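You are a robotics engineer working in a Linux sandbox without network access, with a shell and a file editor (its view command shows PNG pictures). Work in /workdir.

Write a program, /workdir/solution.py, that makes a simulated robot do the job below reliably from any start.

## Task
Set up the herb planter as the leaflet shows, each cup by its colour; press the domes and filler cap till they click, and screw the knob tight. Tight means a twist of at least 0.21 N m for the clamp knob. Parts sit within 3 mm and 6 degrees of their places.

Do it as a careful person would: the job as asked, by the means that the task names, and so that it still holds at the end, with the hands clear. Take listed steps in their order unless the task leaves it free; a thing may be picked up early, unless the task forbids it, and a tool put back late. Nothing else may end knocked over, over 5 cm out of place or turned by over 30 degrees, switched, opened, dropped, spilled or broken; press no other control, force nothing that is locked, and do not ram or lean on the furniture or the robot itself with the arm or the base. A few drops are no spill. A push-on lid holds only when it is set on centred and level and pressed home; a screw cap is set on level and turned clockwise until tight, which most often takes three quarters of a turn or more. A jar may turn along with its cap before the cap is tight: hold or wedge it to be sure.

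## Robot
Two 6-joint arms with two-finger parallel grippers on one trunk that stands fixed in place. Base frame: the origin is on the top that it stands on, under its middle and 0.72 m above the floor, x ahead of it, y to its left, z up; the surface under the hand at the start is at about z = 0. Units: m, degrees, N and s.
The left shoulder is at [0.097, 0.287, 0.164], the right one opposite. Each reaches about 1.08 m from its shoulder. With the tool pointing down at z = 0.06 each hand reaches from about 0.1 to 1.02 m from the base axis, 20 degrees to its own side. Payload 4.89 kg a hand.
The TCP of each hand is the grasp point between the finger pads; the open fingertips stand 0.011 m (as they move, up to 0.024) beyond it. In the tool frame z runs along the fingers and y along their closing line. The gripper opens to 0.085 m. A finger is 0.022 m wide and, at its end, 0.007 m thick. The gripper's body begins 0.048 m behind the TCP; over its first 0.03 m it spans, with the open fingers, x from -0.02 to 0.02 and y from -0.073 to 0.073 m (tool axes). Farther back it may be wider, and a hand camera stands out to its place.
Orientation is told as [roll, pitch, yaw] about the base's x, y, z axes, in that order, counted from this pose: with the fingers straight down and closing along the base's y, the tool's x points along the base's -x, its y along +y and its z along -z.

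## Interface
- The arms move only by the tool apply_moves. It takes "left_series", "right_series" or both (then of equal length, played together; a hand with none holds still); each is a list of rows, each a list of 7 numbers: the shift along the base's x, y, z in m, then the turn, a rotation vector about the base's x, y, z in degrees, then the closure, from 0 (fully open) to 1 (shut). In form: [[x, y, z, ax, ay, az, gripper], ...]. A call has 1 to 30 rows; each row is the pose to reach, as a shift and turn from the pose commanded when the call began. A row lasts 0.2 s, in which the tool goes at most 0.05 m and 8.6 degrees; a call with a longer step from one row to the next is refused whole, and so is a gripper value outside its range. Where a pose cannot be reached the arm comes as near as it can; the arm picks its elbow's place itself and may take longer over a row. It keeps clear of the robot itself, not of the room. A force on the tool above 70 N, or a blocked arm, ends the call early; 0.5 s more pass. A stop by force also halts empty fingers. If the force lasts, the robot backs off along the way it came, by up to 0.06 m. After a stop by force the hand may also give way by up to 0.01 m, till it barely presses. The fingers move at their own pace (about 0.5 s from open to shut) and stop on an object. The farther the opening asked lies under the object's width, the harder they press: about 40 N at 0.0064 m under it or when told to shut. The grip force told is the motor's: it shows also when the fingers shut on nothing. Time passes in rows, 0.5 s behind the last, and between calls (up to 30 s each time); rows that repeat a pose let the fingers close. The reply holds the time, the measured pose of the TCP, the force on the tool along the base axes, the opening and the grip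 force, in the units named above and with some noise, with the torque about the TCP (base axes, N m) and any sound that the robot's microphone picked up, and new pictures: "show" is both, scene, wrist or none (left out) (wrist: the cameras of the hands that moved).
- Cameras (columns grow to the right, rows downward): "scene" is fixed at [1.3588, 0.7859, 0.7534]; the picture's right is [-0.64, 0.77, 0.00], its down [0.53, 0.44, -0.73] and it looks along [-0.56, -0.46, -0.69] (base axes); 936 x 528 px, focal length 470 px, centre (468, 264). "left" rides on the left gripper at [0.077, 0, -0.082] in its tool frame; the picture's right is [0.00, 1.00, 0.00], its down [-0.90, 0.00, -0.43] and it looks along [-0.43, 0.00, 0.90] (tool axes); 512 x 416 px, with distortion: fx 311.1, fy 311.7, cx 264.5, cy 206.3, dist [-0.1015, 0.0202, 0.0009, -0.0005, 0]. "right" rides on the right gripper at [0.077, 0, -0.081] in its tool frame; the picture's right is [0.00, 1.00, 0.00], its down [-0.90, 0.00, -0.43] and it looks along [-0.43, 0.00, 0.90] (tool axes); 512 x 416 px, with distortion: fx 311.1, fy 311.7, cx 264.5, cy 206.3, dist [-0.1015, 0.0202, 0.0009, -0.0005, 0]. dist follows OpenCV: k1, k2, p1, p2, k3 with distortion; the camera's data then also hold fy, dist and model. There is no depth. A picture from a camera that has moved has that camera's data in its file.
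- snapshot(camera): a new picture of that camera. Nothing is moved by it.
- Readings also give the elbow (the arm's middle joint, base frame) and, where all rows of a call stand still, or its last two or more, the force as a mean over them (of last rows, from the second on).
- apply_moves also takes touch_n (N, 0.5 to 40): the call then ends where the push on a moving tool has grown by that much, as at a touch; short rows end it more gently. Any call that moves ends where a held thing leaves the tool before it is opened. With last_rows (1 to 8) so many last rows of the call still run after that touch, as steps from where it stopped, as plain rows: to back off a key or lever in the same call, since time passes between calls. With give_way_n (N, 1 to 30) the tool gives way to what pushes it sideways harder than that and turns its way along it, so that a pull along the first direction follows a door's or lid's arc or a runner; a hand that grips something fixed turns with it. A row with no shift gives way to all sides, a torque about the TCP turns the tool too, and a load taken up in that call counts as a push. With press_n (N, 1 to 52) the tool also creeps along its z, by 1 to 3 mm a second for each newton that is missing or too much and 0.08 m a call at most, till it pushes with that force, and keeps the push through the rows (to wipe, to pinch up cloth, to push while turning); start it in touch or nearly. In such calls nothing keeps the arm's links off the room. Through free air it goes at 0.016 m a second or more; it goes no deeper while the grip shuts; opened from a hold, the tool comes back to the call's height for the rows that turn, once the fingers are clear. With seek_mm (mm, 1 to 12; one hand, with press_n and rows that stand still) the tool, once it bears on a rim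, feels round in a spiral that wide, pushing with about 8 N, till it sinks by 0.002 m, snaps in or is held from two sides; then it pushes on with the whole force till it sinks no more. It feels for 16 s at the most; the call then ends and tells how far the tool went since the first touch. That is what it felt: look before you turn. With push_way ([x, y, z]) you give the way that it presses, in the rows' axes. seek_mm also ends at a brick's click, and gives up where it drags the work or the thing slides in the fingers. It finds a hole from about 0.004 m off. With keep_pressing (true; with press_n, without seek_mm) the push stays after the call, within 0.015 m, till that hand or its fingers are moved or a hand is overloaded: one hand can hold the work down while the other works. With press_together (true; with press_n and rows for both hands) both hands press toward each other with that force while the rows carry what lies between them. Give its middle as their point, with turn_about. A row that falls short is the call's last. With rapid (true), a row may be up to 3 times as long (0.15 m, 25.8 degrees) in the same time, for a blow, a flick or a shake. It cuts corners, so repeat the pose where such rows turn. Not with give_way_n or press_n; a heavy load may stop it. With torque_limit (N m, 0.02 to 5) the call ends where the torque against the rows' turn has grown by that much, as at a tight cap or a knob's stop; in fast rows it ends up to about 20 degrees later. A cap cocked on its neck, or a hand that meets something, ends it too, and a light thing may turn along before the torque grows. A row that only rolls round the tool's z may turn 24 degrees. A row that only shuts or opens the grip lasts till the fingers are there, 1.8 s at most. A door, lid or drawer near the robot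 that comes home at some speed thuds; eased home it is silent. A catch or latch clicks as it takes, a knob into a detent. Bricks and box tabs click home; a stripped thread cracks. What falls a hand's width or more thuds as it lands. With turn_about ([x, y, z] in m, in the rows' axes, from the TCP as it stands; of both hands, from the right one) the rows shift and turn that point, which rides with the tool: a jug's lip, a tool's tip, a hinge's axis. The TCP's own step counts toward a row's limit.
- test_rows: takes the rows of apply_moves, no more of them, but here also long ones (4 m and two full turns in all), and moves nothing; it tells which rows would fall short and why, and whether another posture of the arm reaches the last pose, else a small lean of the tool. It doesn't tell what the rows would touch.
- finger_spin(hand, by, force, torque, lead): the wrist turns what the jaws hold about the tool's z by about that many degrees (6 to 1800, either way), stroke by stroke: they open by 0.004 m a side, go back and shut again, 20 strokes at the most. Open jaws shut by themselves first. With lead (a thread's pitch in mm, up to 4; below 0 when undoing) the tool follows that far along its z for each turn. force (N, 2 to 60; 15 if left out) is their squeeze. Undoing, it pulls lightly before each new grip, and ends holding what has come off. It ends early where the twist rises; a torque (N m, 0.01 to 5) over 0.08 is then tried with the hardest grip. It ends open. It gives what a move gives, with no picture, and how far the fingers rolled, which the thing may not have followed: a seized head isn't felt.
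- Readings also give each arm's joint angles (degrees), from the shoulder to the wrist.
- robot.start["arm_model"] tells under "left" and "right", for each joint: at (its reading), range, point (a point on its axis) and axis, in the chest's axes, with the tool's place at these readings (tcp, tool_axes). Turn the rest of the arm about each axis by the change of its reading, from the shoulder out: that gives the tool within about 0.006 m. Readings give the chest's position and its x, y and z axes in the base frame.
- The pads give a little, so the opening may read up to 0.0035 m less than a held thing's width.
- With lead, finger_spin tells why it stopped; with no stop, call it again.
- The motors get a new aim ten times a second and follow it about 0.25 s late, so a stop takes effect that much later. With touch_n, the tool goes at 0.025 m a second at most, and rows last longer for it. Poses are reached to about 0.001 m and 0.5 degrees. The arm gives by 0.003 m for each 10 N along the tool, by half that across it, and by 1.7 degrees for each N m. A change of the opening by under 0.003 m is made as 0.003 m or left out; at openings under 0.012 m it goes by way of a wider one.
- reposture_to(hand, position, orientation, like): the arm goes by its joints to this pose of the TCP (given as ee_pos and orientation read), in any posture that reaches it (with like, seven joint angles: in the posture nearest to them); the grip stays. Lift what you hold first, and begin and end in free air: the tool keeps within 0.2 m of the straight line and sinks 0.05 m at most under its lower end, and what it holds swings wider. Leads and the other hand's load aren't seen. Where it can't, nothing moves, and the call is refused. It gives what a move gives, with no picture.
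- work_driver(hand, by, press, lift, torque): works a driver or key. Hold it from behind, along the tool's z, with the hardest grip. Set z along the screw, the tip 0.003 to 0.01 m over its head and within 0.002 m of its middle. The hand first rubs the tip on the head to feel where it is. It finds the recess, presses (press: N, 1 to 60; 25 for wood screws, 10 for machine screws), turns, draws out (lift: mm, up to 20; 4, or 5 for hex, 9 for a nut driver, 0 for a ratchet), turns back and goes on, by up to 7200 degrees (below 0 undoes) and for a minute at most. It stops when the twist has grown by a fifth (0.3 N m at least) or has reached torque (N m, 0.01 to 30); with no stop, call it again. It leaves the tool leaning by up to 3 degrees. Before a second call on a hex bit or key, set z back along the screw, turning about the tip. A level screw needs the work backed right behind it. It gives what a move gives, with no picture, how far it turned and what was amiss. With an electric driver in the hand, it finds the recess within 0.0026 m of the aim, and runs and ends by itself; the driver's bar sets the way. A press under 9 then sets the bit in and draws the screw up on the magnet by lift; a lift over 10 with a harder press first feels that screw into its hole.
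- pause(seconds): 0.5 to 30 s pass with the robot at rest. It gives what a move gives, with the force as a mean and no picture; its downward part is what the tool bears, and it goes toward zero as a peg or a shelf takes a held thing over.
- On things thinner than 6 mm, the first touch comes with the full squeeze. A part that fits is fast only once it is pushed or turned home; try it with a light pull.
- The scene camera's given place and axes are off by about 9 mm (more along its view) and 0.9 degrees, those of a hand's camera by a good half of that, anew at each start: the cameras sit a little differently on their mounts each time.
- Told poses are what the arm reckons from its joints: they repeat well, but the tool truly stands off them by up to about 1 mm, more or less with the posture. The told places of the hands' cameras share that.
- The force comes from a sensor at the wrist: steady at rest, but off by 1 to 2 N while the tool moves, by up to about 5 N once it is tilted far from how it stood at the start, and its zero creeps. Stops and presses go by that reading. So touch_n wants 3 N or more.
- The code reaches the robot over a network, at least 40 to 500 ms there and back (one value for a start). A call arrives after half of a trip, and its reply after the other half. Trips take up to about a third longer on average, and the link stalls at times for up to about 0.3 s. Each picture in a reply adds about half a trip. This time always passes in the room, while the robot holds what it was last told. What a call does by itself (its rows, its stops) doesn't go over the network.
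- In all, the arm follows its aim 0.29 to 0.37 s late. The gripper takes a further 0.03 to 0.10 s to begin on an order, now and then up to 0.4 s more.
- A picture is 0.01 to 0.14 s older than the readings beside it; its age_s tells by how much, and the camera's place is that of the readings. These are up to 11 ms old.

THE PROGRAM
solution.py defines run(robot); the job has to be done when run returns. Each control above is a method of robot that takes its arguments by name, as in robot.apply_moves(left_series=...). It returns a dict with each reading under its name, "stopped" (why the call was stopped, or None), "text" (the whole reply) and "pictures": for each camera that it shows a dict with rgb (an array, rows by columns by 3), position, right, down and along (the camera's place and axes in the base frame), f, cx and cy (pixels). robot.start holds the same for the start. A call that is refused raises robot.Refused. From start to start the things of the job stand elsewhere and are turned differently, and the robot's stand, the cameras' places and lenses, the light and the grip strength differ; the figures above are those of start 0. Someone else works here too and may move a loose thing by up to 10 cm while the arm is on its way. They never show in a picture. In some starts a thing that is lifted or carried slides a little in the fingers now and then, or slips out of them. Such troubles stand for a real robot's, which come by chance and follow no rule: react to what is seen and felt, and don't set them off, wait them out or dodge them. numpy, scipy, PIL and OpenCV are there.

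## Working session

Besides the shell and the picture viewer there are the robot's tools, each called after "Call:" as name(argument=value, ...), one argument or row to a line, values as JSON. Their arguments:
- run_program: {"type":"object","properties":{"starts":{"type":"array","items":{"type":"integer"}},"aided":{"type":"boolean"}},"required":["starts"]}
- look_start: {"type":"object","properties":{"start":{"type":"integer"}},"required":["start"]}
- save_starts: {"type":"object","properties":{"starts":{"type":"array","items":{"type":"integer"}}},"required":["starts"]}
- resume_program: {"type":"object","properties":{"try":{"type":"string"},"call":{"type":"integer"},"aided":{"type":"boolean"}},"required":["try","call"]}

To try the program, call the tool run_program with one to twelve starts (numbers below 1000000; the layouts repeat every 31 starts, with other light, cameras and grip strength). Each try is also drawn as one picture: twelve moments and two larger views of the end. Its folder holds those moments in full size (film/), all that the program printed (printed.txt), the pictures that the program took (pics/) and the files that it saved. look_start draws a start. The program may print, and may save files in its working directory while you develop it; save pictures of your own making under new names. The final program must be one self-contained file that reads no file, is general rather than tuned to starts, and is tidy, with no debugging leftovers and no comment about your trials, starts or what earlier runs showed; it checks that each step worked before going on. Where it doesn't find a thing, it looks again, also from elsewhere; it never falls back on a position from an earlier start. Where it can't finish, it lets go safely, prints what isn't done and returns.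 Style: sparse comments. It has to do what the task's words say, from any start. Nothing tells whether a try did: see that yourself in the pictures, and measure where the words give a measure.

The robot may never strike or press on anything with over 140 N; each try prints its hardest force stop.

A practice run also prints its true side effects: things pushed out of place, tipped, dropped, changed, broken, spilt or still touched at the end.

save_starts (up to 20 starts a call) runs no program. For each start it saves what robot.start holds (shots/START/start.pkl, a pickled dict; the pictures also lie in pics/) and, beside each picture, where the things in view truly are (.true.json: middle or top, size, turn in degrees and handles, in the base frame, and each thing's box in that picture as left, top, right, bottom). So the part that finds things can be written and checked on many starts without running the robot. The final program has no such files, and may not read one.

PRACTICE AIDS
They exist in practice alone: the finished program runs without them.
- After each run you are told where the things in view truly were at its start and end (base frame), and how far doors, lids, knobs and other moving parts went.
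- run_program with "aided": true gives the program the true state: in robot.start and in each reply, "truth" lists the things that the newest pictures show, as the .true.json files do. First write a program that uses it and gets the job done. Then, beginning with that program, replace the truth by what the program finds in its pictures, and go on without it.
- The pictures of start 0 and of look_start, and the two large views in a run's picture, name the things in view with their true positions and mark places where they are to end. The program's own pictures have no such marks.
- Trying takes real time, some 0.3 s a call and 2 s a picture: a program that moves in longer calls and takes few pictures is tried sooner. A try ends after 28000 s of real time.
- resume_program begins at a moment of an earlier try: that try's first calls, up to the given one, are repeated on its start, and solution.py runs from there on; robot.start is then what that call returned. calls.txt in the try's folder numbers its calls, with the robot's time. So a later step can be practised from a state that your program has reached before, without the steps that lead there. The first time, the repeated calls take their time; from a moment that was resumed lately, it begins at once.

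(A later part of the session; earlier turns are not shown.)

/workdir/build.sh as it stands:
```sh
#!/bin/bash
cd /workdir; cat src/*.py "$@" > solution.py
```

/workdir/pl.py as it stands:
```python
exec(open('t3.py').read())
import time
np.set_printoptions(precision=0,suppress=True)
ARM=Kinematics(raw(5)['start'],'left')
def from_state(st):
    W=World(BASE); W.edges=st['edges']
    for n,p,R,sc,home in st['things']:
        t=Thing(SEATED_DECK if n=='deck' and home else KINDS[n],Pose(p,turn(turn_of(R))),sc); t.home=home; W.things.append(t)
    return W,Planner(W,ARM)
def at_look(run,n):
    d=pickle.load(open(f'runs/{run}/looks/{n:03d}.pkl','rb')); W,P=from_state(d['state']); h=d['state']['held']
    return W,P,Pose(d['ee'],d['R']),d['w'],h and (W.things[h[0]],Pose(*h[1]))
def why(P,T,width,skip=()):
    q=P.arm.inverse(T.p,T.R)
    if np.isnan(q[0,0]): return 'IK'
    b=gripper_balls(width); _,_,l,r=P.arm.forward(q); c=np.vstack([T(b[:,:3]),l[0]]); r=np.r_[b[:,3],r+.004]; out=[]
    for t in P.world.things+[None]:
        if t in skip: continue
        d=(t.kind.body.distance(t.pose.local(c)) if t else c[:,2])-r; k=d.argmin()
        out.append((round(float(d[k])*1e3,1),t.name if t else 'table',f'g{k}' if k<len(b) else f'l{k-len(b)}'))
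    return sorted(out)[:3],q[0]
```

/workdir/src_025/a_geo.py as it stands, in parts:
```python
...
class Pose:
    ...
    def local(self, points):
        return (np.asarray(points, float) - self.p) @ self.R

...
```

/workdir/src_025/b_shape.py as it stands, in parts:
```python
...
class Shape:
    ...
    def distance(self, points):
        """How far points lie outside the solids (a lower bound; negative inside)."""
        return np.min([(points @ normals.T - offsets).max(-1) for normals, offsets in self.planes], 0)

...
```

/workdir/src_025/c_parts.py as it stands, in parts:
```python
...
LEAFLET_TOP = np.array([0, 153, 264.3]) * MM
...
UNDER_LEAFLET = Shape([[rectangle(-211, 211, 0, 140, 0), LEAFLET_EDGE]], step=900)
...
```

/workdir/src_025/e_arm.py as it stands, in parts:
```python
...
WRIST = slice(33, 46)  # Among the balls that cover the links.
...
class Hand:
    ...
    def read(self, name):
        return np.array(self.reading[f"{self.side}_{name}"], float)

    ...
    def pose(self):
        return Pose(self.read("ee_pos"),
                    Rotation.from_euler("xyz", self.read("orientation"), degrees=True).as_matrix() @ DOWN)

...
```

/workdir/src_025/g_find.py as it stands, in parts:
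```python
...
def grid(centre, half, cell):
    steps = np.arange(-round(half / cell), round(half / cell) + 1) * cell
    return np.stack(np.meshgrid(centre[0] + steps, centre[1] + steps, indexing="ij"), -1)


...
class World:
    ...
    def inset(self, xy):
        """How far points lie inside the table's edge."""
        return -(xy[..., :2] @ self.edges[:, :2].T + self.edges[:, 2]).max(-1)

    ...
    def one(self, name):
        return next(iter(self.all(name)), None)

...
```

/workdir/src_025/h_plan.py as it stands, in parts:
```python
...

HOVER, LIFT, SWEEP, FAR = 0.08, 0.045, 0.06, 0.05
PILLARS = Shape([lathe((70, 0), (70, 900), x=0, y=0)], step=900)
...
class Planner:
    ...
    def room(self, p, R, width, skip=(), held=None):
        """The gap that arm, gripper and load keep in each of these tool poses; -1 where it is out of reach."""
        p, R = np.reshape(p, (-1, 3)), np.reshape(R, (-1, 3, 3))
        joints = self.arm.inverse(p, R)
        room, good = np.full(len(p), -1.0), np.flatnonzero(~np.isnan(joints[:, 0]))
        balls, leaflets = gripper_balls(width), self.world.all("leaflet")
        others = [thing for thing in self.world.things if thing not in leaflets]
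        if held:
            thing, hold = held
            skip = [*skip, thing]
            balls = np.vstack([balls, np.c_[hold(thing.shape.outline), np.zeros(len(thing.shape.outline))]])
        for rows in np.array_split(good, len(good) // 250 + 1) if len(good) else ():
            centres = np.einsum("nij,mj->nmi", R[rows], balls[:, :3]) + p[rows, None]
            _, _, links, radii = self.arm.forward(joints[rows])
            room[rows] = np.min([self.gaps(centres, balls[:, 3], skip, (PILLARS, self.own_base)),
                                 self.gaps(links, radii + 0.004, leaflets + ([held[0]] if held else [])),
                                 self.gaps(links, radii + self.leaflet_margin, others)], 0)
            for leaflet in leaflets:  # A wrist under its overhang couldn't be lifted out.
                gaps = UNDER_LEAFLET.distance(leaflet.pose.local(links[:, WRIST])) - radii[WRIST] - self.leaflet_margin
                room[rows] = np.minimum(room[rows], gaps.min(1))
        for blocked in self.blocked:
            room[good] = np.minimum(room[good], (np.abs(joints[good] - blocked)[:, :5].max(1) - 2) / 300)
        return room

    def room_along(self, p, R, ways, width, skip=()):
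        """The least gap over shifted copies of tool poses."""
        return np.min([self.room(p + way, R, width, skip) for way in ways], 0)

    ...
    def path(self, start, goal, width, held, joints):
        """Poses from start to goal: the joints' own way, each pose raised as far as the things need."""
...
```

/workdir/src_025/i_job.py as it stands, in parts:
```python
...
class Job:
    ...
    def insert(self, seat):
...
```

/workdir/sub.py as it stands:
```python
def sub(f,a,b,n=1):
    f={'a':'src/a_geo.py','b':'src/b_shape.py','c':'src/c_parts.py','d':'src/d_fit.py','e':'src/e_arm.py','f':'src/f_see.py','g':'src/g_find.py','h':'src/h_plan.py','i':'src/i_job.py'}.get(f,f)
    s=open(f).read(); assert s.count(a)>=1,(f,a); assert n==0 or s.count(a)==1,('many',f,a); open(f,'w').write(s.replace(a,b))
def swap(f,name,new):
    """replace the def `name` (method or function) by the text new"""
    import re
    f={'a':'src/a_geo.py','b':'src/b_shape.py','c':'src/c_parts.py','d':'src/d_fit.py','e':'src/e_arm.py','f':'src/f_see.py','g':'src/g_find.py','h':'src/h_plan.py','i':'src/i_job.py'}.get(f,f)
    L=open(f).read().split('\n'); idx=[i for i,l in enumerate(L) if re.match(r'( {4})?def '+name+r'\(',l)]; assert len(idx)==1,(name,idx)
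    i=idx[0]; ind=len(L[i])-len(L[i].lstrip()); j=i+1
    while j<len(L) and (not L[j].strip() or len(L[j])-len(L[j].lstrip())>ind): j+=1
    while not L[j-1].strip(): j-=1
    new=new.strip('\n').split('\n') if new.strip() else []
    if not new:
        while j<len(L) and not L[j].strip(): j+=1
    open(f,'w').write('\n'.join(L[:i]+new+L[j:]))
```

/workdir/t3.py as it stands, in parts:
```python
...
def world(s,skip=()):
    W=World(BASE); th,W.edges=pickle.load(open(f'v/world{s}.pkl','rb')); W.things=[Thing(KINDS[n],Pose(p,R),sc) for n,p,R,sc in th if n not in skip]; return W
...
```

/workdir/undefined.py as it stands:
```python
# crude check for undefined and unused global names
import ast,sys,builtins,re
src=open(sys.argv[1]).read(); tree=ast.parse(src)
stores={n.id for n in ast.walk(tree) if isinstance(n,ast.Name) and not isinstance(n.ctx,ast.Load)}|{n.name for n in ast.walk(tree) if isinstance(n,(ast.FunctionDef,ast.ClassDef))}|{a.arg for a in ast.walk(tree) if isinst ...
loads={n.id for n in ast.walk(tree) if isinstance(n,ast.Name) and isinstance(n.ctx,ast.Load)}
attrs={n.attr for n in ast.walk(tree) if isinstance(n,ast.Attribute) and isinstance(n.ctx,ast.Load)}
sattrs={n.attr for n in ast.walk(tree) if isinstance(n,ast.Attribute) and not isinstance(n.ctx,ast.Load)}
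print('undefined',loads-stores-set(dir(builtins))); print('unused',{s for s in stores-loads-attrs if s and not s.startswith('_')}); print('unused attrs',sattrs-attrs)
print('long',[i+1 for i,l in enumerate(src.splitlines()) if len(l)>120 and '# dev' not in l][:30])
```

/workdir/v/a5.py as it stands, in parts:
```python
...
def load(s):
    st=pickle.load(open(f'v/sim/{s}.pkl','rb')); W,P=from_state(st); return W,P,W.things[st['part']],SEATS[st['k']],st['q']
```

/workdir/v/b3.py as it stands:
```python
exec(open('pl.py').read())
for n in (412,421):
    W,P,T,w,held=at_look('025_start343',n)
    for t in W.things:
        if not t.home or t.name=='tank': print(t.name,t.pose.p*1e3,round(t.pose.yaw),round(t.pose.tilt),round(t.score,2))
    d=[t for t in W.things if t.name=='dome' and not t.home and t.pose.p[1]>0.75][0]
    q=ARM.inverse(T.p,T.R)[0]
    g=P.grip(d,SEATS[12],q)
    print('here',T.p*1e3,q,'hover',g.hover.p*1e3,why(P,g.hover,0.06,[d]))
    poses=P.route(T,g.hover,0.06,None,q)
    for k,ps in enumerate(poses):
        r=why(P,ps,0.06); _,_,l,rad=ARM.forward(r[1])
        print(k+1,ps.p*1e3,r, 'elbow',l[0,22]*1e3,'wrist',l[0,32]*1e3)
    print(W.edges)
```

View /workdir/runs/025_start343/film.png

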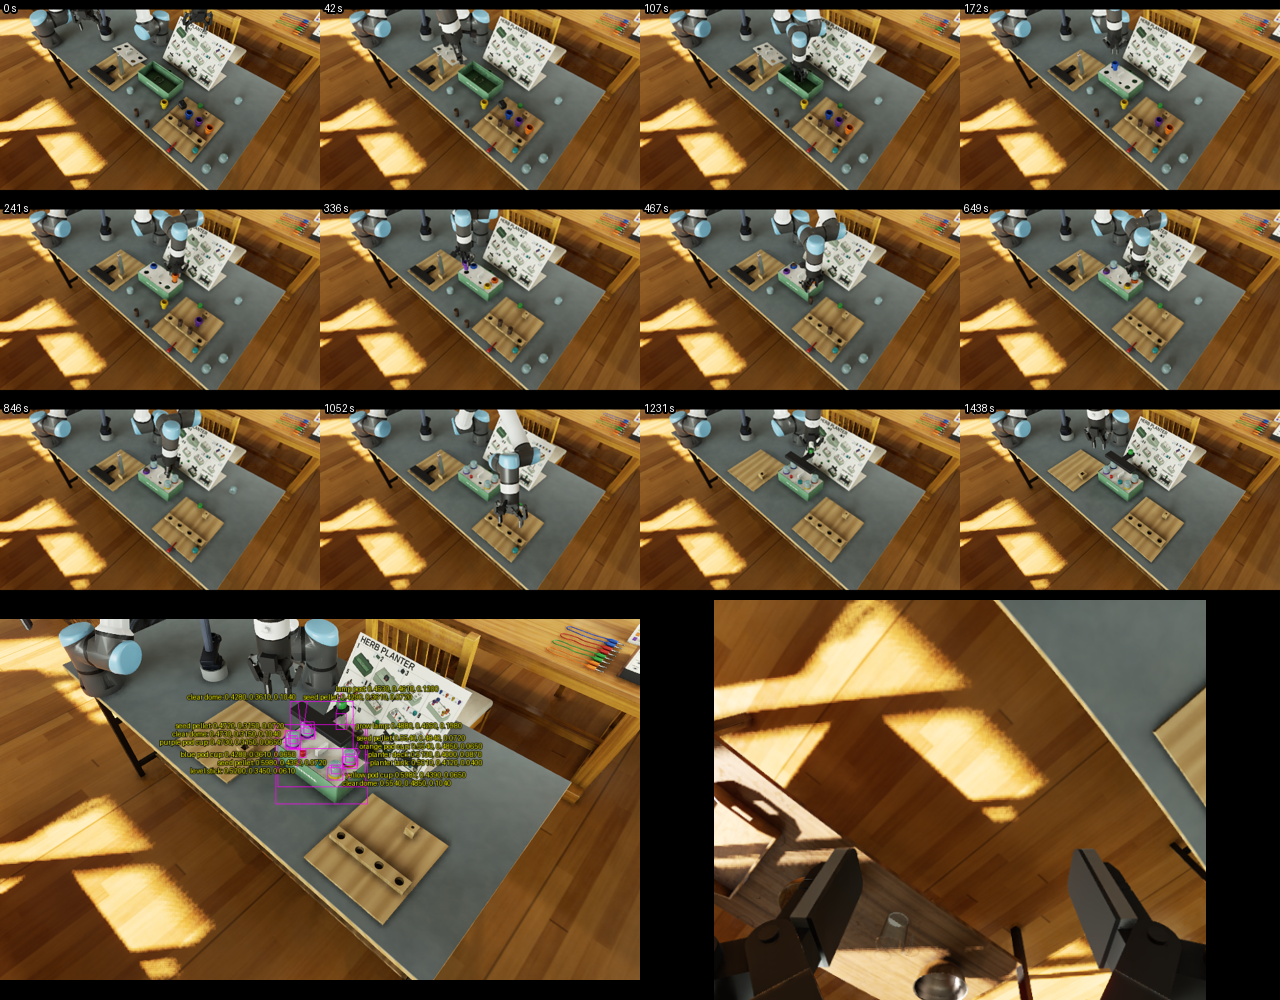

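```bash
cd /workdir && sed -i 's/and t.pose.p\[1\]>0.75\]\[0\]/and t.pose.tilt>60][0]/; s/    print(W.edges)//' v/b3.py && python v/b3.py | grep -v -E "^(tank|tray|stand|lamp|post|stick|cap|knob)"; grep -n -B1 -A6 "LEAFLET" src/c_parts.py | head -60
```

```text
leaflet [416. 565.   0.] 41 0 0.73
dome [662. 863.  -0.] -180 0 0.44
dome [600. 847.  22.] -120 90 0.36
here [614. 837. 215.] [-47.  37.  57.  80.  92.  32.] hover [531. 886.  87.] ([(41.8, 'leaflet', 'l5'), (66.1, 'table', 'g18'), (95.6, 'dome', 'g21')], array([-72.,  32.,  98., 118.,  46.,  74.]))
1 [608. 843. 200.] ([(70.7, 'leaflet', 'g70'), (102.8, 'table', 'l0'), (129.0, 'tank', 'l0')], array([-50.,  36.,  61.,  83.,  88.,  36.])) elbow [223. 612. 506.] wrist [476. 908. 459.]
2 [603. 850. 180.] ([(66.2, 'leaflet', 'g70'), (102.8, 'table', 'l0'), (115.5, 'dome', 'g18')], array([-52.,  36.,  64.,  86.,  84.,  40.])) elbow [214. 616. 508.] wrist [453. 919. 438.]
3 [597. 856. 160.] ([(61.7, 'leaflet', 'g70'), (96.9, 'dome', 'g56'), (102.8, 'table', 'l0')], array([-54.,  36.,  68.,  90.,  80.,  43.])) elbow [206. 620. 509.] wrist [430. 927. 415.]
4 [590. 861. 140.] ([(57.5, 'leaflet', 'g71'), (78.1, 'dome', 'g56'), (87.9, 'dome', 'g19')], array([-56.,  35.,  72.,  94.,  76.,  47.])) elbow [197. 624. 510.] wrist [405. 934. 391.]
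5 [583. 866. 140.] ([(53.7, 'leaflet', 'g74'), (78.7, 'dome', 'g56'), (91.5, 'dome', 'g19')], array([-58.,  34.,  75.,  96.,  71.,  51.])) elbow [186. 624. 515.] wrist [380. 939. 386.]
6 [576. 871. 140.] ([(53.5, 'leaflet', 'g74'), (79.6, 'dome', 'g56'), (95.1, 'dome', 'g19')], array([-61.,  33.,  78.,  98.,  67.,  55.])) elbow [174. 622. 520.] wrist [355. 941. 380.]
7 [568. 875. 140.] ([(52.9, 'leaflet', 'g74'), (80.8, 'dome', 'g56'), (100.6, 'dome', 'g19')], array([-63.,  32.,  81., 100.,  63.,  58.])) elbow [163. 620. 524.] wrist [329. 942. 373.]
8 [560. 879. 120.] ([(48.7, 'leaflet', 'l38'), (63.4, 'dome', 'g56'), (91.8, 'dome', 'g21')], array([-65.,  32.,  85., 105.,  59.,  62.])) elbow [155. 624. 524.] wrist [303. 940. 344.]
9 [551. 882. 120.] ([(53.7, 'leaflet', 'l5'), (65.8, 'dome', 'g56'), (97.2, 'table', 'g57')], array([-67.,  31.,  89., 108.,  55.,  66.])) elbow [145. 622. 528.] wrist [276. 936. 334.]
10 [541. 884. 100.] ([(47.6, 'leaflet', 'l5'), (55.8, 'dome', 'g18'), (78.0, 'table', 'g57')], array([-70.,  31.,  93., 113.,  50.,  70.])) elbow [138. 628. 526.] wrist [250. 929. 303.]
11 [531. 886.  87.] ([(41.8, 'leaflet', 'l5'), (53.5, 'dome', 'g58'), (66.1, 'table', 'g18')], array([-72.,  32.,  98., 118.,  46.,  74.])) elbow [130. 632. 525.] wrist [224. 920. 278.]
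leaflet [416. 565.   0.] 41 0 0.73
dome [662. 863.  -0.] -180 0 0.44
dome [599. 842.  20.] 1 90 0.62
here [611. 832. 213.] [-47.  36.  59.  80.  92.  32.] hover [529. 882.  85.] ([(42.1, 'leaflet', 'l5'), (64.2, 'table', 'g56'), (94.0, 'dome', 'g21')], array([-72.,  31.,  98., 118.,  46.,  73.]))
1 [606. 838. 200.] ([(65.8, 'leaflet', 'g70'), (102.8, 'table', 'l0'), (128.5, 'tank', 'l0')], array([-49.,  36.,  62.,  83.,  88.,  36.])) elbow [221. 608. 509.] wrist [474. 904. 459.]
2 [600. 844. 180.] ([(61.2, 'leaflet', 'g70'), (102.8, 'table', 'l0'), (116.3, 'dome', 'g18')], array([-52.,  35.,  65.,  86.,  84.,  40.])) elbow [212. 612. 511.] wrist [452. 914. 438.]
3 [594. 850. 160.] ([(56.6, 'leaflet', 'g70'), (99.0, 'dome', 'g18'), (102.8, 'table', 'l0')], array([-54.,  35.,  69.,  90.,  80.,  43.])) elbow [204. 617. 512.] wrist [428. 923. 415.]
4 [588. 856. 140.] ([(52.4, 'leaflet', 'g71'), (80.0, 'dome', 'g56'), (88.2, 'dome', 'g19')], array([-56.,  35.,  73.,  94.,  76.,  47.])) elbow [195. 621. 513.] wrist [404. 930. 391.]
5 [581. 861. 140.] ([(48.9, 'leaflet', 'g74'), (80.4, 'dome', 'g56'), (91.6, 'dome', 'g19')], array([-58.,  34.,  76.,  96.,  71.,  51.])) elbow [184. 620. 517.] wrist [378. 935. 386.]
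6 [574. 866. 140.] ([(48.8, 'leaflet', 'g74'), (81.1, 'dome', 'g56'), (95.0, 'dome', 'g19')], array([-60.,  33.,  79.,  98.,  67.,  54.])) elbow [173. 619. 522.] wrist [353. 937. 380.]
7 [566. 870. 140.] ([(48.2, 'leaflet', 'g74'), (82.4, 'dome', 'g56'), (100.4, 'dome', 'g19')], array([-63.,  31.,  82., 100.,  63.,  58.])) elbow [162. 617. 526.] wrist [327. 938. 373.]
8 [558. 874. 120.] ([(47.3, 'leaflet', 'l38'), (65.4, 'dome', 'g56'), (92.0, 'dome', 'g21')], array([-65.,  32.,  86., 105.,  59.,  62.])) elbow [154. 621. 526.] wrist [301. 936. 344.]
9 [549. 877. 120.] ([(53.2, 'leaflet', 'g74'), (67.6, 'dome', 'g56'), (97.2, 'table', 'g57')], array([-67.,  30.,  90., 108.,  55.,  66.])) elbow [143. 619. 530.] wrist [274. 932. 334.]
10 [539. 880. 100.] ([(48.2, 'leaflet', 'l5'), (56.6, 'dome', 'g18'), (78.0, 'table', 'g57')], array([-70.,  31.,  94., 113.,  50.,  69.])) elbow [136. 625. 528.] wrist [248. 925. 303.]
11 [529. 882.  85.] ([(42.1, 'leaflet', 'l5'), (53.5, 'dome', 'g20'), (64.2, 'table', 'g56')], array([-72.,  31.,  98., 118.,  46.,  73.])) elbow [129. 630. 527.] wrist [222. 916. 276.]
49-STAND = Shape([box(-135, 135, -150, 150, 0, 8), square(20, 8, 38, *POST_HOLDER[:2])], step=5)
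50:LEAFLET_TOP = np.array([0, 153, 264.3]) * MM
51:LEAFLET_EDGE = rectangle(-211, 211, -1.5, 1.5, 0) + LEAFLET_TOP
52:LEAFLET = Shape([[rectangle(-211, 211, 0, 3, 0), LEAFLET_EDGE], box(-211, 211, 3, 193, 0, 3)], step=7)
53:UNDER_LEAFLET = Shape([[rectangle(-211, 211, 0, 140, 0), LEAFLET_EDGE]], step=900)
54-TANK_WALLS = Shape(walls(8, 72) + walls(3.8, 81) + [box(-130, 130, -70, 70, 0, 4), box(-17, 17, 69, 104, 0, 60),
55-                                                    box(-54, -2, -2, 38, 4, 14.4)], step=50)
56-
57-
58-def at(x, y, z):
59-    return Pose(np.array([x, y, z]) * MM)
--
97-KINDS = {kind.name: kind for kind in [
98:    Kind("leaflet", LEAFLET, "white", period=360, floor=0), Kind("tank", TANK, "green", period=360, floor=0),
99-    Kind("tray", TRAY, "wood", period=360, floor=0), Kind("stand", STAND, "wood", period=360, floor=0),
100-    Kind("deck", DECK, "white", period=360, grips=[((0, 0, 18), 12, 10, X)]),
101-    Kind("lamp", LAMP, "black", period=360, grips=[((0, -47, 9.5), 24, 6, X)]),
102-    Kind("post", POST, "metal", (0, 90), 90, grips=[((0, 0, z), 20, 12, line) for z in (148, 90) for line in (X, Y)]),
103-    *[Kind(colour, CUP, colour, (0, 77.5, 180), grips=[((0, 0, 46), 44, 4, None), ((0, 0, 28), 56.4, 6, Z)])
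104-      for colour in CUP_HOLES],
```

```bash
cd /workdir && grep -n -A24 "def map_table" src/g_find.py; grep -n -A4 "def inset" src/g_find.py; grep -n "edges" src/*.py | head; cat > v/b4.py <<'EOF'
exec(open('pl.py').read())
import glob
from PIL import Image, ImageDraw
from scipy.spatial import HalfspaceIntersection, ConvexHull
runs=sorted(glob.glob('runs/025_*'))
im=Image.new('RGB',(1280,960),'white'); dr=ImageDraw.Draw(im)
for i,r in enumerate(runs):
    W,P=from_state(pickle.load(open(r+'/state0.pkl','rb')))
    ox,oy=(i%4)*320,(i//4)*320
    f=lambda p:(ox+200-p[1]*170,oy+280-p[0]*170)
    xy=grid(np.array([0.5,0.3]),0.9,0.01).reshape(-1,2); ins=W.inset(xy)>0
    h=xy[ins][ConvexHull(xy[ins]).vertices]; dr.polygon([f(p) for p in h],fill=(210,210,210))
    for t in W.things:
        c=t.pose(t.shape.corners)[:,:2]; c=c[ConvexHull(c).vertices]; dr.polygon([f(p) for p in c],outline='black')
    x,y=f(ARM.base); dr.ellipse([x-8,y-8,x+8,y+8],fill='blue'); dr.text((ox+5,oy+5),r,fill='red')
    if '343' in r:
        x,y=f([.224,.92]); dr.ellipse([x-10,y-10,x+10,y+10],outline='red'); print(W.inset(np.array([.224,.92])), W.one('leaflet').pose.local(np.array([.224,.92,0]))*1e3)
im.save('v/m.png')
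EOF
python v/b4.py
```

```text
122:    def map_table(self, views):
123-        xy = grid(self.centre, self.reach + 0.15, 0.01)
124-        labels, _ = ndimage.label(ndimage.binary_opening(evidence(views, "table", with_height(xy, 0)) > 0.6,
125-                                                         np.ones((3, 3))))
126-        self.edges = ConvexHull(xy[(np.bincount(labels.ravel()) > 20)[labels] & (labels > 0)]).equations
127-
128-    def inset(self, xy):
129-        """How far points lie inside the table's edge."""
130-        return -(xy[..., :2] @ self.edges[:, :2].T + self.edges[:, 2]).max(-1)
131-
132-    def all(self, name):
133-        return [thing for thing in self.things if thing.name == name]
134-
135-    def one(self, name):
136-        return next(iter(self.all(name)), None)
137-
138-    def loose(self):
139-        return [thing for thing in self.things if thing.kind.grips and not thing.home]
140-
141-    @contextlib.contextmanager
142-    def without(self, thing):
143-        things, self.things = self.things, [other for other in self.things if other is not thing]
144-        yield
145-        self.things = things
146-
128:    def inset(self, xy):
129-        """How far points lie inside the table's edge."""
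130-        return -(xy[..., :2] @ self.edges[:, :2].T + self.edges[:, 2]).max(-1)
131-
132-    def all(self, name):
src/b_shape.py:36:    """Convex solids, each a stack of rings, with points along their edges (at `most` so many on one edge).
src/b_shape.py:43:        self.solids, self.mouth, self.clear, self.planes, edges = solids, mouth, clear, [], []
src/b_shape.py:49:                edges += zip(low, high, walls[-1], np.roll(walls[-1], 1, 0))
src/b_shape.py:52:                edges += zip(ring, np.roll(ring, -1, 0), below, above)
src/b_shape.py:53:            bevels = [unit(a + b) for _, _, a, b in edges[-12:]] if len(rings[0]) == 4 else []
src/b_shape.py:56:        solid_edges = len(edges)
src/b_shape.py:59:            edges += [(a, b, normal, normal) for a, b in zip(ring, np.roll(ring, -1, 0))]
src/b_shape.py:60:        start, end, first, second = map(np.array, zip(*edges))
src/b_shape.py:62:        owner = np.repeat(np.arange(len(edges)), counts)
src/b_shape.py:69:        self.sharp = (np.sum(self.first * self.second, 1) < 0.5) | (owner >= solid_edges)
-0.048946146772674726 [ 87. 394.  -0.]
```

View /workdir/v/m.png

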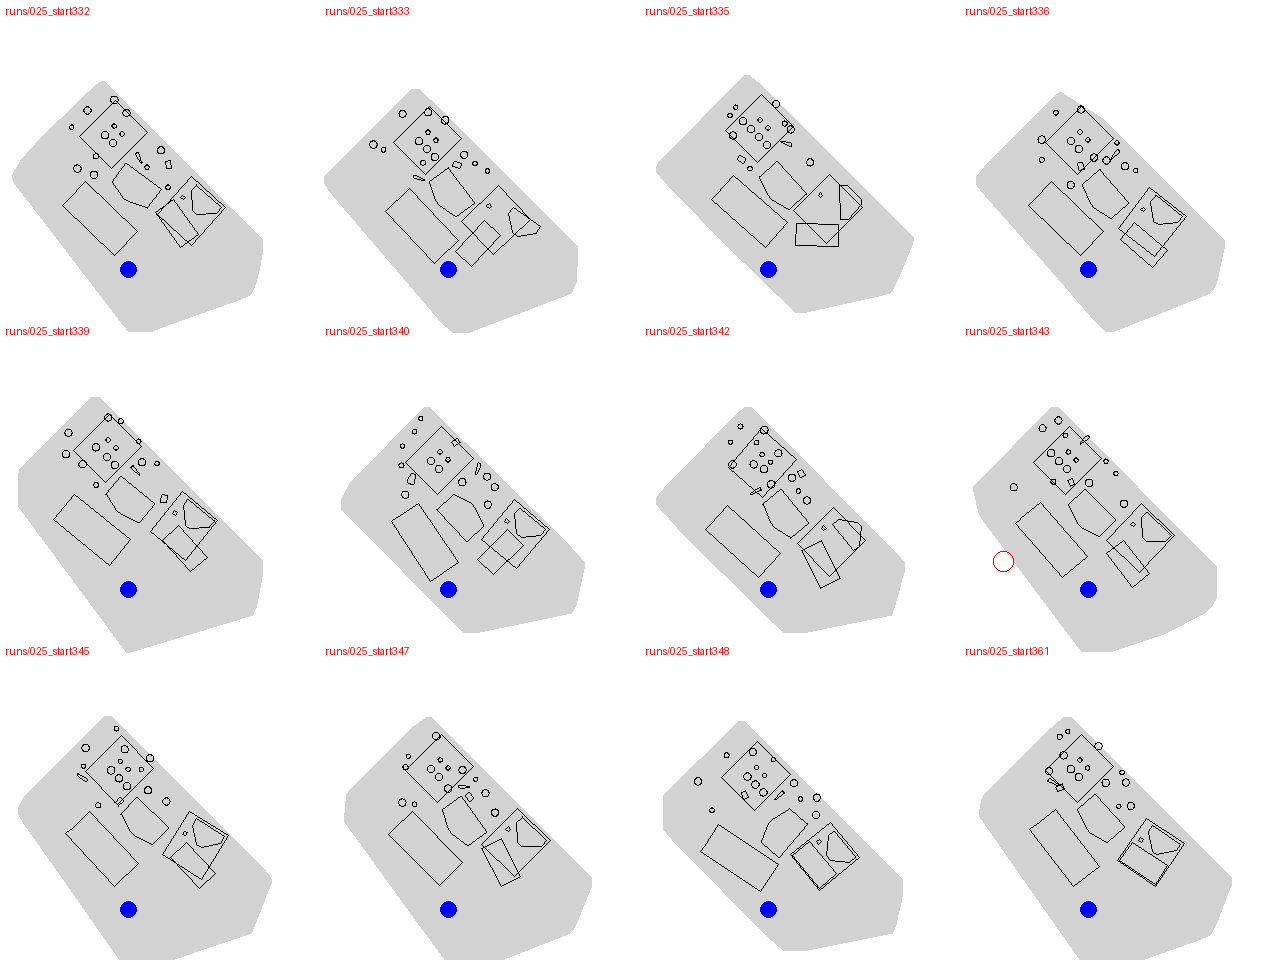

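```bash
cd /workdir && cat > v/e1.py <<'EOF'
import sys; sys.path.insert(0,'/workdir')
from sub import *
sub('h','''            for leaflet in leaflets:  # A wrist under its overhang couldn't be lifted out.
                gaps = UNDER_LEAFLET.distance(leaflet.pose.local(links[:, WRIST])) - radii[WRIST] - self.leaflet_margin
                room[rows] = np.minimum(room[rows], gaps.min(1))
''','''            for leaflet in leaflets:
                room[rows] = np.minimum(room[rows], (self.rear_gaps(leaflet, links[:, WRIST]) - radii[WRIST]).min(1))
''')
sub('h','''    def room_along(self''','''    def rear_gaps(self, leaflet, points):
        """Distances from where a wrist is caught behind the leaflet: under it, or among furniture past the table."""
        local = leaflet.pose.local(points)
        furniture = np.max([self.world.inset(points), points[..., 2] - FURNITURE, LEAFLET_TOP[1] - local[..., 1]], 0)
        return np.minimum(UNDER_LEAFLET.distance(local) - self.leaflet_margin, furniture)

    def room_along(self''')
sub('h','HOVER, LIFT, SWEEP, FAR = 0.08, 0.045, 0.06, 0.05','HOVER, LIFT, SWEEP, FAR, FURNITURE = 0.08, 0.045, 0.06, 0.05, 0.26')
EOF
python v/e1.py && ./build.sh devrun.py && python v/b3.py | grep here; cat t3.py | head -20; sed -n 1,200p tsim.py
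```

```text
here [614. 837. 215.] [-47.  37.  57.  80.  92.  32.] hover [600. 876. 117.] ([(64.5, 'dome', 'g21'), (67.8, 'leaflet', 'l49'), (89.4, 'table', 'g19')], array([-52.,  41.,  65.,  91.,  88.,  98.]))
here [611. 832. 213.] [-47.  36.  59.  80.  92.  32.] hover [598. 871. 115.] ([(62.4, 'dome', 'g21'), (65.7, 'leaflet', 'l49'), (87.7, 'table', 'g19')], array([-52.,  41.,  66.,  92.,  88.,  98.]))
exec(open('dev.py').read())
BASE=np.array([.06,.42,.164])
def world(s,skip=()):
    W=World(BASE); th,W.edges=pickle.load(open(f'v/world{s}.pkl','rb')); W.things=[Thing(KINDS[n],Pose(p,R),sc) for n,p,R,sc in th if n not in skip]; return W
def tiles(W,vs,t,n=3,size=200):
    out=[]
    for v in W.best_views(vs,t.kind,t.pose,[t])[:n]: out.append(draw(v,[(t.shape,t.pose)],size=size,pad=25))
    return out+[np.zeros((size,size,3),np.uint8)]*(n-len(out))
def why(P,T,width,skip=()):
    q=P.arm.inverse(T.p,T.R)
    if np.isnan(q[0,0]): return 'IK'
    b=gripper_balls(width); _,_,l,r=P.arm.forward(q); c=np.vstack([T(b[:,:3]),l[0]]); r=np.r_[b[:,3],r+.004]; best=(9,)
    for t in P.world.things+[None]:
        if t in skip: continue
        d=(t.kind.body.distance(t.pose.local(c)) if t else c[:,2])-r; k=d.argmin()
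        best=min(best,(round(float(d[k])*1e3,1),t.name if t else 'table',f'g{k}' if k<len(b) else f'l{k-len(b)}'))
    return best
# tsim.py RATE SEED0 N : whole job on a kinematic stand-in, with parts dropped at random
exec(open('pl.py').read())
import traceback,copy
LINES=[]
def note(*a): LINES.append(' '.join(map(str,a)))
Hand.said=''
class Fake:
    def __init__(s,start,rng,rate): s.start=dict(start); s.r=dict(start,text='',stopped=None); s.rng=rng; s.rate=rate; s.drops=[]; s.cut=None; s.worst=(1,)
    def set(s,T):
        q=ARM.inverse(T.p,T.R)[0]
        if np.isnan(q).any(): note('UNREACHED',T.p*1e3); s.unreached=getattr(s,'unreached',0)+1; return
        s.r['left_ee_pos']=T.p; s.r['left_orientation']=Rotation.from_matrix(T.R@DOWN.T).as_euler('xyz',degrees=True); s.r['left_joint angles']=np.r_[q[:2],0,q[2:]]
    def apply_moves(s,left_series,show,touch_n=None,**k):
        j=s.job; T0=j.hand.pose; s.r=dict(s.r,stopped=None); rows=np.array(left_series); W=j.world
        ask=(1-rows[-1,6])*FULL_OPENING; w=s.width if ask<s.width else ask
        s.r['left_gripper_width']=w; s.r['left_gripper_force']=30*(ask<s.width)
        for i,row in enumerate(rows):
            T=Pose(T0.p+row[:3],turn(row[3:6])@T0.R)
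            if touch_n and j.held and T.p[2]<T0.p[2]:
                pts=(T@j.held[1])(j.held[0].shape.corners); low=(pts[:,2]-W.ground(pts[:,:2],.02,[j.held[0]])).min()
                if low<0: s.set(T.shifted(-low*Z)); s.r['stopped']='as much as was asked'; break
            s.set(T)
            if s.cut is not None and i>=s.cut*len(rows)-1:
                s.cut=None; s.r['stopped']='left the tool'; s.width=0; s.r['left_gripper_width']=0; s.fall(j.held[0],T@j.held[1]); break
        return s.r
    def fall(s,t,pose):
        W,P,rng=s.job.world,s.job.planner,s.rng
        for _ in range(300):
            xy=pose(t.shape.middle)[:2]+rng.normal(0,.04,2); rest=t.kind.rests[rng.integers(len(t.kind.rests))]
            g=float(W.ground(xy,skip=[t])); new=t.kind.lying(about_z(rng.uniform(0,360))@rest,*xy,g)
            if W.inset(xy)>0 and P.gaps(new(t.shape.points)[None]+.0015*Z,0.,[t])[0]>0: break
        s.lost=Thing(t.kind,new,.8); s.drops.append(f'{t.name}{new.tilt:.0f}'); note('DROP',t.name,s.lost.middle*1e3,round(new.tilt),g)
class Sim(Job):
    def picture(s): return None
    look=picture
    def check_large(s,*a): pass
    check_planter=check_large; screw=check_large; see_seated=check_large
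    def check_around(s,p): s.look_round(p,.36,3)
    def find_planter(s): s.look_round(s.world.anchor().middle,.42,2)
    def look_for(s,name,around=None):
        s.look_round(with_height(around[:2],s.world.ground(around[:2])),.4,3); s.world.things.append(s.robot.lost)
    def sight(s,t,views): return views+[None]
    def go_to_see(s,point,d,views=(),near=None,eyes=()):
        s.eyes=getattr(s,'eyes',[]); Job.go_to_see(s,point,d,(),near,list(eyes)+(s.eyes[-len(views):] if views else [])); s.eyes.append(s.hand.pose(CAMERA.p))
    def approach(s,t,seat): s.robot.width=0; g=Job.approach(s,t,seat); s.robot.width=g.width; return g
    def aim(s,seat): s.held[0].pose=s.hand.pose@s.held[1]; return True
    def lower(s,seat): s.line(s.aimed(seat).shifted(seat.drop*Z))
    def press_home(s,t,seat):
        s.robot.width=0; s.hand.sounds.append('snap'); Job.press_home(s,t,seat)
    def set_aside(s):
        def pic(): s.held[0].pose=s.hand.pose@s.held[1]
        s.picture=pic
        try: Job.set_aside(s)
        finally: del s.picture
    def see_leaflet(s,l):
        s.robot.width=.003; views=[]; s.hand.aim_at(FULL_OPENING)
        for _ in range(2): s.go_to_see(l.pose([0,.03,.14]),.38,views); views.append(None)
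    def travel(s,goal):
        if s.held and s.robot.rng.random()<s.robot.rate and s.held[0].name not in SAFE: s.robot.cut=s.robot.rng.random()
        try: Job.travel(s,goal)
        finally: s.robot.cut=None
    def survey(s): s.robot.set(s.planner.aloft(*SURVEY[-1])); s.hand.reading=s.robot.r
    def do(s,seat,early=False): note('==== STEP',SEATS.index(seat),seat.part,early); return RealJob.do(s,seat,early)
RealJob=Job; SAFE=os.environ.get('SAFE','').split(',')
def sim(seed,rate):
    LINES.clear(); r=Fake(raw(5)['start'],np.random.default_rng(seed),rate); r.width=0
    j=Sim(r); W=world(seed%31); j.world.things,j.world.edges=W.things,W.edges; r.job=j; L0=W.one('leaflet').pose
    out=[]; g=dict(globals(),Job=lambda _:j,print=out.append); type(run)(run.__code__,g)(r)
    open(f'v/sim/{seed}.txt','w').write('\n'.join(LINES)+'\n')
    return j,r,out[0],apart(KINDS['leaflet'],L0,j.world.one('leaflet').pose)[0]
if __name__=='__main__':
  os.makedirs('v/sim',exist_ok=True)
  for seed in range(int(sys.argv[2]),int(sys.argv[2])+int(sys.argv[3])):
    t0=time.time(); j,r,out,d=sim(seed,float(sys.argv[1]))
    print(seed,out[:24],f'leaf {d*1e3:.0f}',f'noway {sum("NoWay" in l for l in LINES)} unreached {getattr(r,"unreached",0)} crash {sum("Traceback" in l for l in LINES)}',*r.drops,f'{time.time()-t0:.0f}s',flush=True)
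```

```bash
cd /workdir && (OMP_NUM_THREADS=1 python tsim.py 0 0 16 > v/s1.txt 2>&1 & OMP_NUM_THREADS=1 python tsim.py 0 16 15 > v/s2.txt 2>&1; wait); cat v/s1.txt v/s2.txt
```

```text
0 Done. leaf 0 noway 1 unreached 0 crash 0 45s
1 Done. leaf 0 noway 0 unreached 0 crash 0 31s
2 Done. leaf 0 noway 0 unreached 0 crash 0 32s
3 Done. leaf 0 noway 0 unreached 0 crash 0 37s
4 Done. leaf 0 noway 0 unreached 0 crash 0 24s
5 Done. leaf 0 noway 0 unreached 0 crash 0 35s
6 Done. leaf 0 noway 0 unreached 0 crash 0 26s
7 Done. leaf 0 noway 0 unreached 0 crash 0 22s
8 Done. leaf 0 noway 0 unreached 0 crash 0 25s
9 Done. leaf 0 noway 0 unreached 0 crash 0 23s
10 Done. leaf 0 noway 0 unreached 0 crash 0 30s
11 Done. leaf 0 noway 0 unreached 0 crash 0 31s
12 Done. leaf 0 noway 0 unreached 0 crash 0 33s
13 Done. leaf 0 noway 0 unreached 0 crash 0 36s
14 Done. leaf 0 noway 0 unreached 0 crash 0 48s
15 Done. leaf 0 noway 0 unreached 0 crash 0 35s
16 Done. leaf 0 noway 0 unreached 0 crash 0 46s
17 Done. leaf 0 noway 0 unreached 0 crash 0 41s
18 Done. leaf 0 noway 0 unreached 0 crash 0 49s
19 Done. leaf 0 noway 1 unreached 0 crash 0 53s
20 Done. leaf 0 noway 0 unreached 0 crash 0 33s
21 Done. leaf 0 noway 0 unreached 0 crash 0 23s
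22 Done. leaf 0 noway 0 unreached 0 crash 0 23s
23 Done. leaf 0 noway 0 unreached 0 crash 0 21s
24 Done. leaf 0 noway 0 unreached 0 crash 0 22s
25 Done. leaf 0 noway 0 unreached 0 crash 0 23s
26 Done. leaf 0 noway 0 unreached 0 crash 0 21s
27 Done. leaf 0 noway 0 unreached 0 crash 0 26s
28 Done. leaf 0 noway 0 unreached 0 crash 0 38s
29 Done. leaf 0 noway 0 unreached 0 crash 0 37s
30 Done. leaf 0 noway 0 unreached 0 crash 0 42s
```

```bash
cd /workdir && cat final.sh && ./final.sh && python undefined.py solution.py; wc solution.py; grep -n -E "note\(|pickle|open\(|traceback|# dev|truth" solution.py; grep -n "#" solution.py; sed -n 1,30p solution.py; rm -rf src_026; cp -r src src_026
```

```text
#!/bin/bash
cd /workdir; cat src/*.py | grep -v '# dev$' > ${1:-solution.py}
undefined set()
unused {'run'}
unused attrs set()
long []
  2311  14833 122250 solution.py
19:# Hue and its half-width, then the ranges of saturation and log brightness, all relative to the table's grey.
26:# ---------------------------------------------------------------- geometry
202:# ---------------------------------------------------------------- shapes (mm)
333:# ---------------------------------------------------------------- the kit (mm; origin under each part)
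448:# ---------------------------------------------------------------- fitting shapes to pictures
531:# ---------------------------------------------------------------- arm and gripper
534:WRIST = slice(33, 46)  # Among the balls that cover the links.
709:# ---------------------------------------------------------------- camera calibration
751:# ---------------------------------------------------------------- finding things
842:    if shape.clear:  # What shows through it would mislead a wider fit.
1262:# ---------------------------------------------------------------- planning
1307:        blind = x[:, :2] @ point[:2] > 1  # The camera would be on the far side from the seat.
1422:        cost -= 3 * (np.sum(R * self.arm.forward(near)[1], (1, 2)) > 2.97)  # Of equal grips, the hand keeps its own.
1644:        sideways = 100 * np.maximum(0.0125 - room, 0) / MM  # A step between two tight poses may cut a corner.
1671:# ---------------------------------------------------------------- the job
1684:# Bearing and radius from the shoulder, the hand's spin and its outward lean.
1718:    # ------------------------------------------------------------ moving
1757:    # ------------------------------------------------------------ looking
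1870:    # ------------------------------------------------------------ picking up
1919:            thing.missed.append(grip.tool.R)  # It stays a miss unless the hand gets there.
1956:        if near and push > 2:  # Easing the push would otherwise be felt as a pull.
1969:    # ------------------------------------------------------------ putting down
2100:            if TIGHT / 2 < twist < TIGHT:  # Pressing down keeps the planter from turning along.
2145:        if thing.name == "lamp":  # Its weight tips the post to the end of its play.
2149:    # ------------------------------------------------------------ the leaflet
2203:    # ------------------------------------------------------------ the steps
2245:        except Exception as mishap:  # Also a refused call or a fit that breaks down: the next try starts afresh.
"""Assembles the herb planter: pump, deck, cups, pellets, domes, stick, cap, post, lamp, knob."""
import contextlib
import functools
import heapq
import itertools
import re

import cv2
import numpy as np
from scipy import ndimage
from scipy.optimize import linprog
from scipy.spatial import ConvexHull
from scipy.spatial.transform import Rotation

MM = 0.001
X, Y, Z = np.eye(3)
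DOWN = np.diag([-1.0, 1.0, -1.0])

# Hue and its half-width, then the ranges of saturation and log brightness, all relative to the table's grey.
TINTS = {"blue": (-133, 20, 0.14, 9, -9, 9), "purple": (-80, 28, 0.11, 9, -9, 9), "yellow": (47, 16, 0.28, 9, -9, 9),
         "orange": (16, 10, 0.32, 9, -9, 9), "red": (0, 8, 0.2, 9, -1.3, 9), "teal": (180, 22, 0.1, 9, -9, 9),
         "lime": (120, 22, 0.17, 9, -1.1, 9), "green": (115, 36, 0.05, 0.21, -9, 9),
         "brown": (19, 10, 0.11, 0.33, -9, -0.25), "wood": (33, 13, 0.11, 0.28, -0.8, 9)}


# ---------------------------------------------------------------- geometry

def unit(v):
    v = np.asarray(v, float)
    return v / (np.linalg.norm(v) + 1e-12)
```

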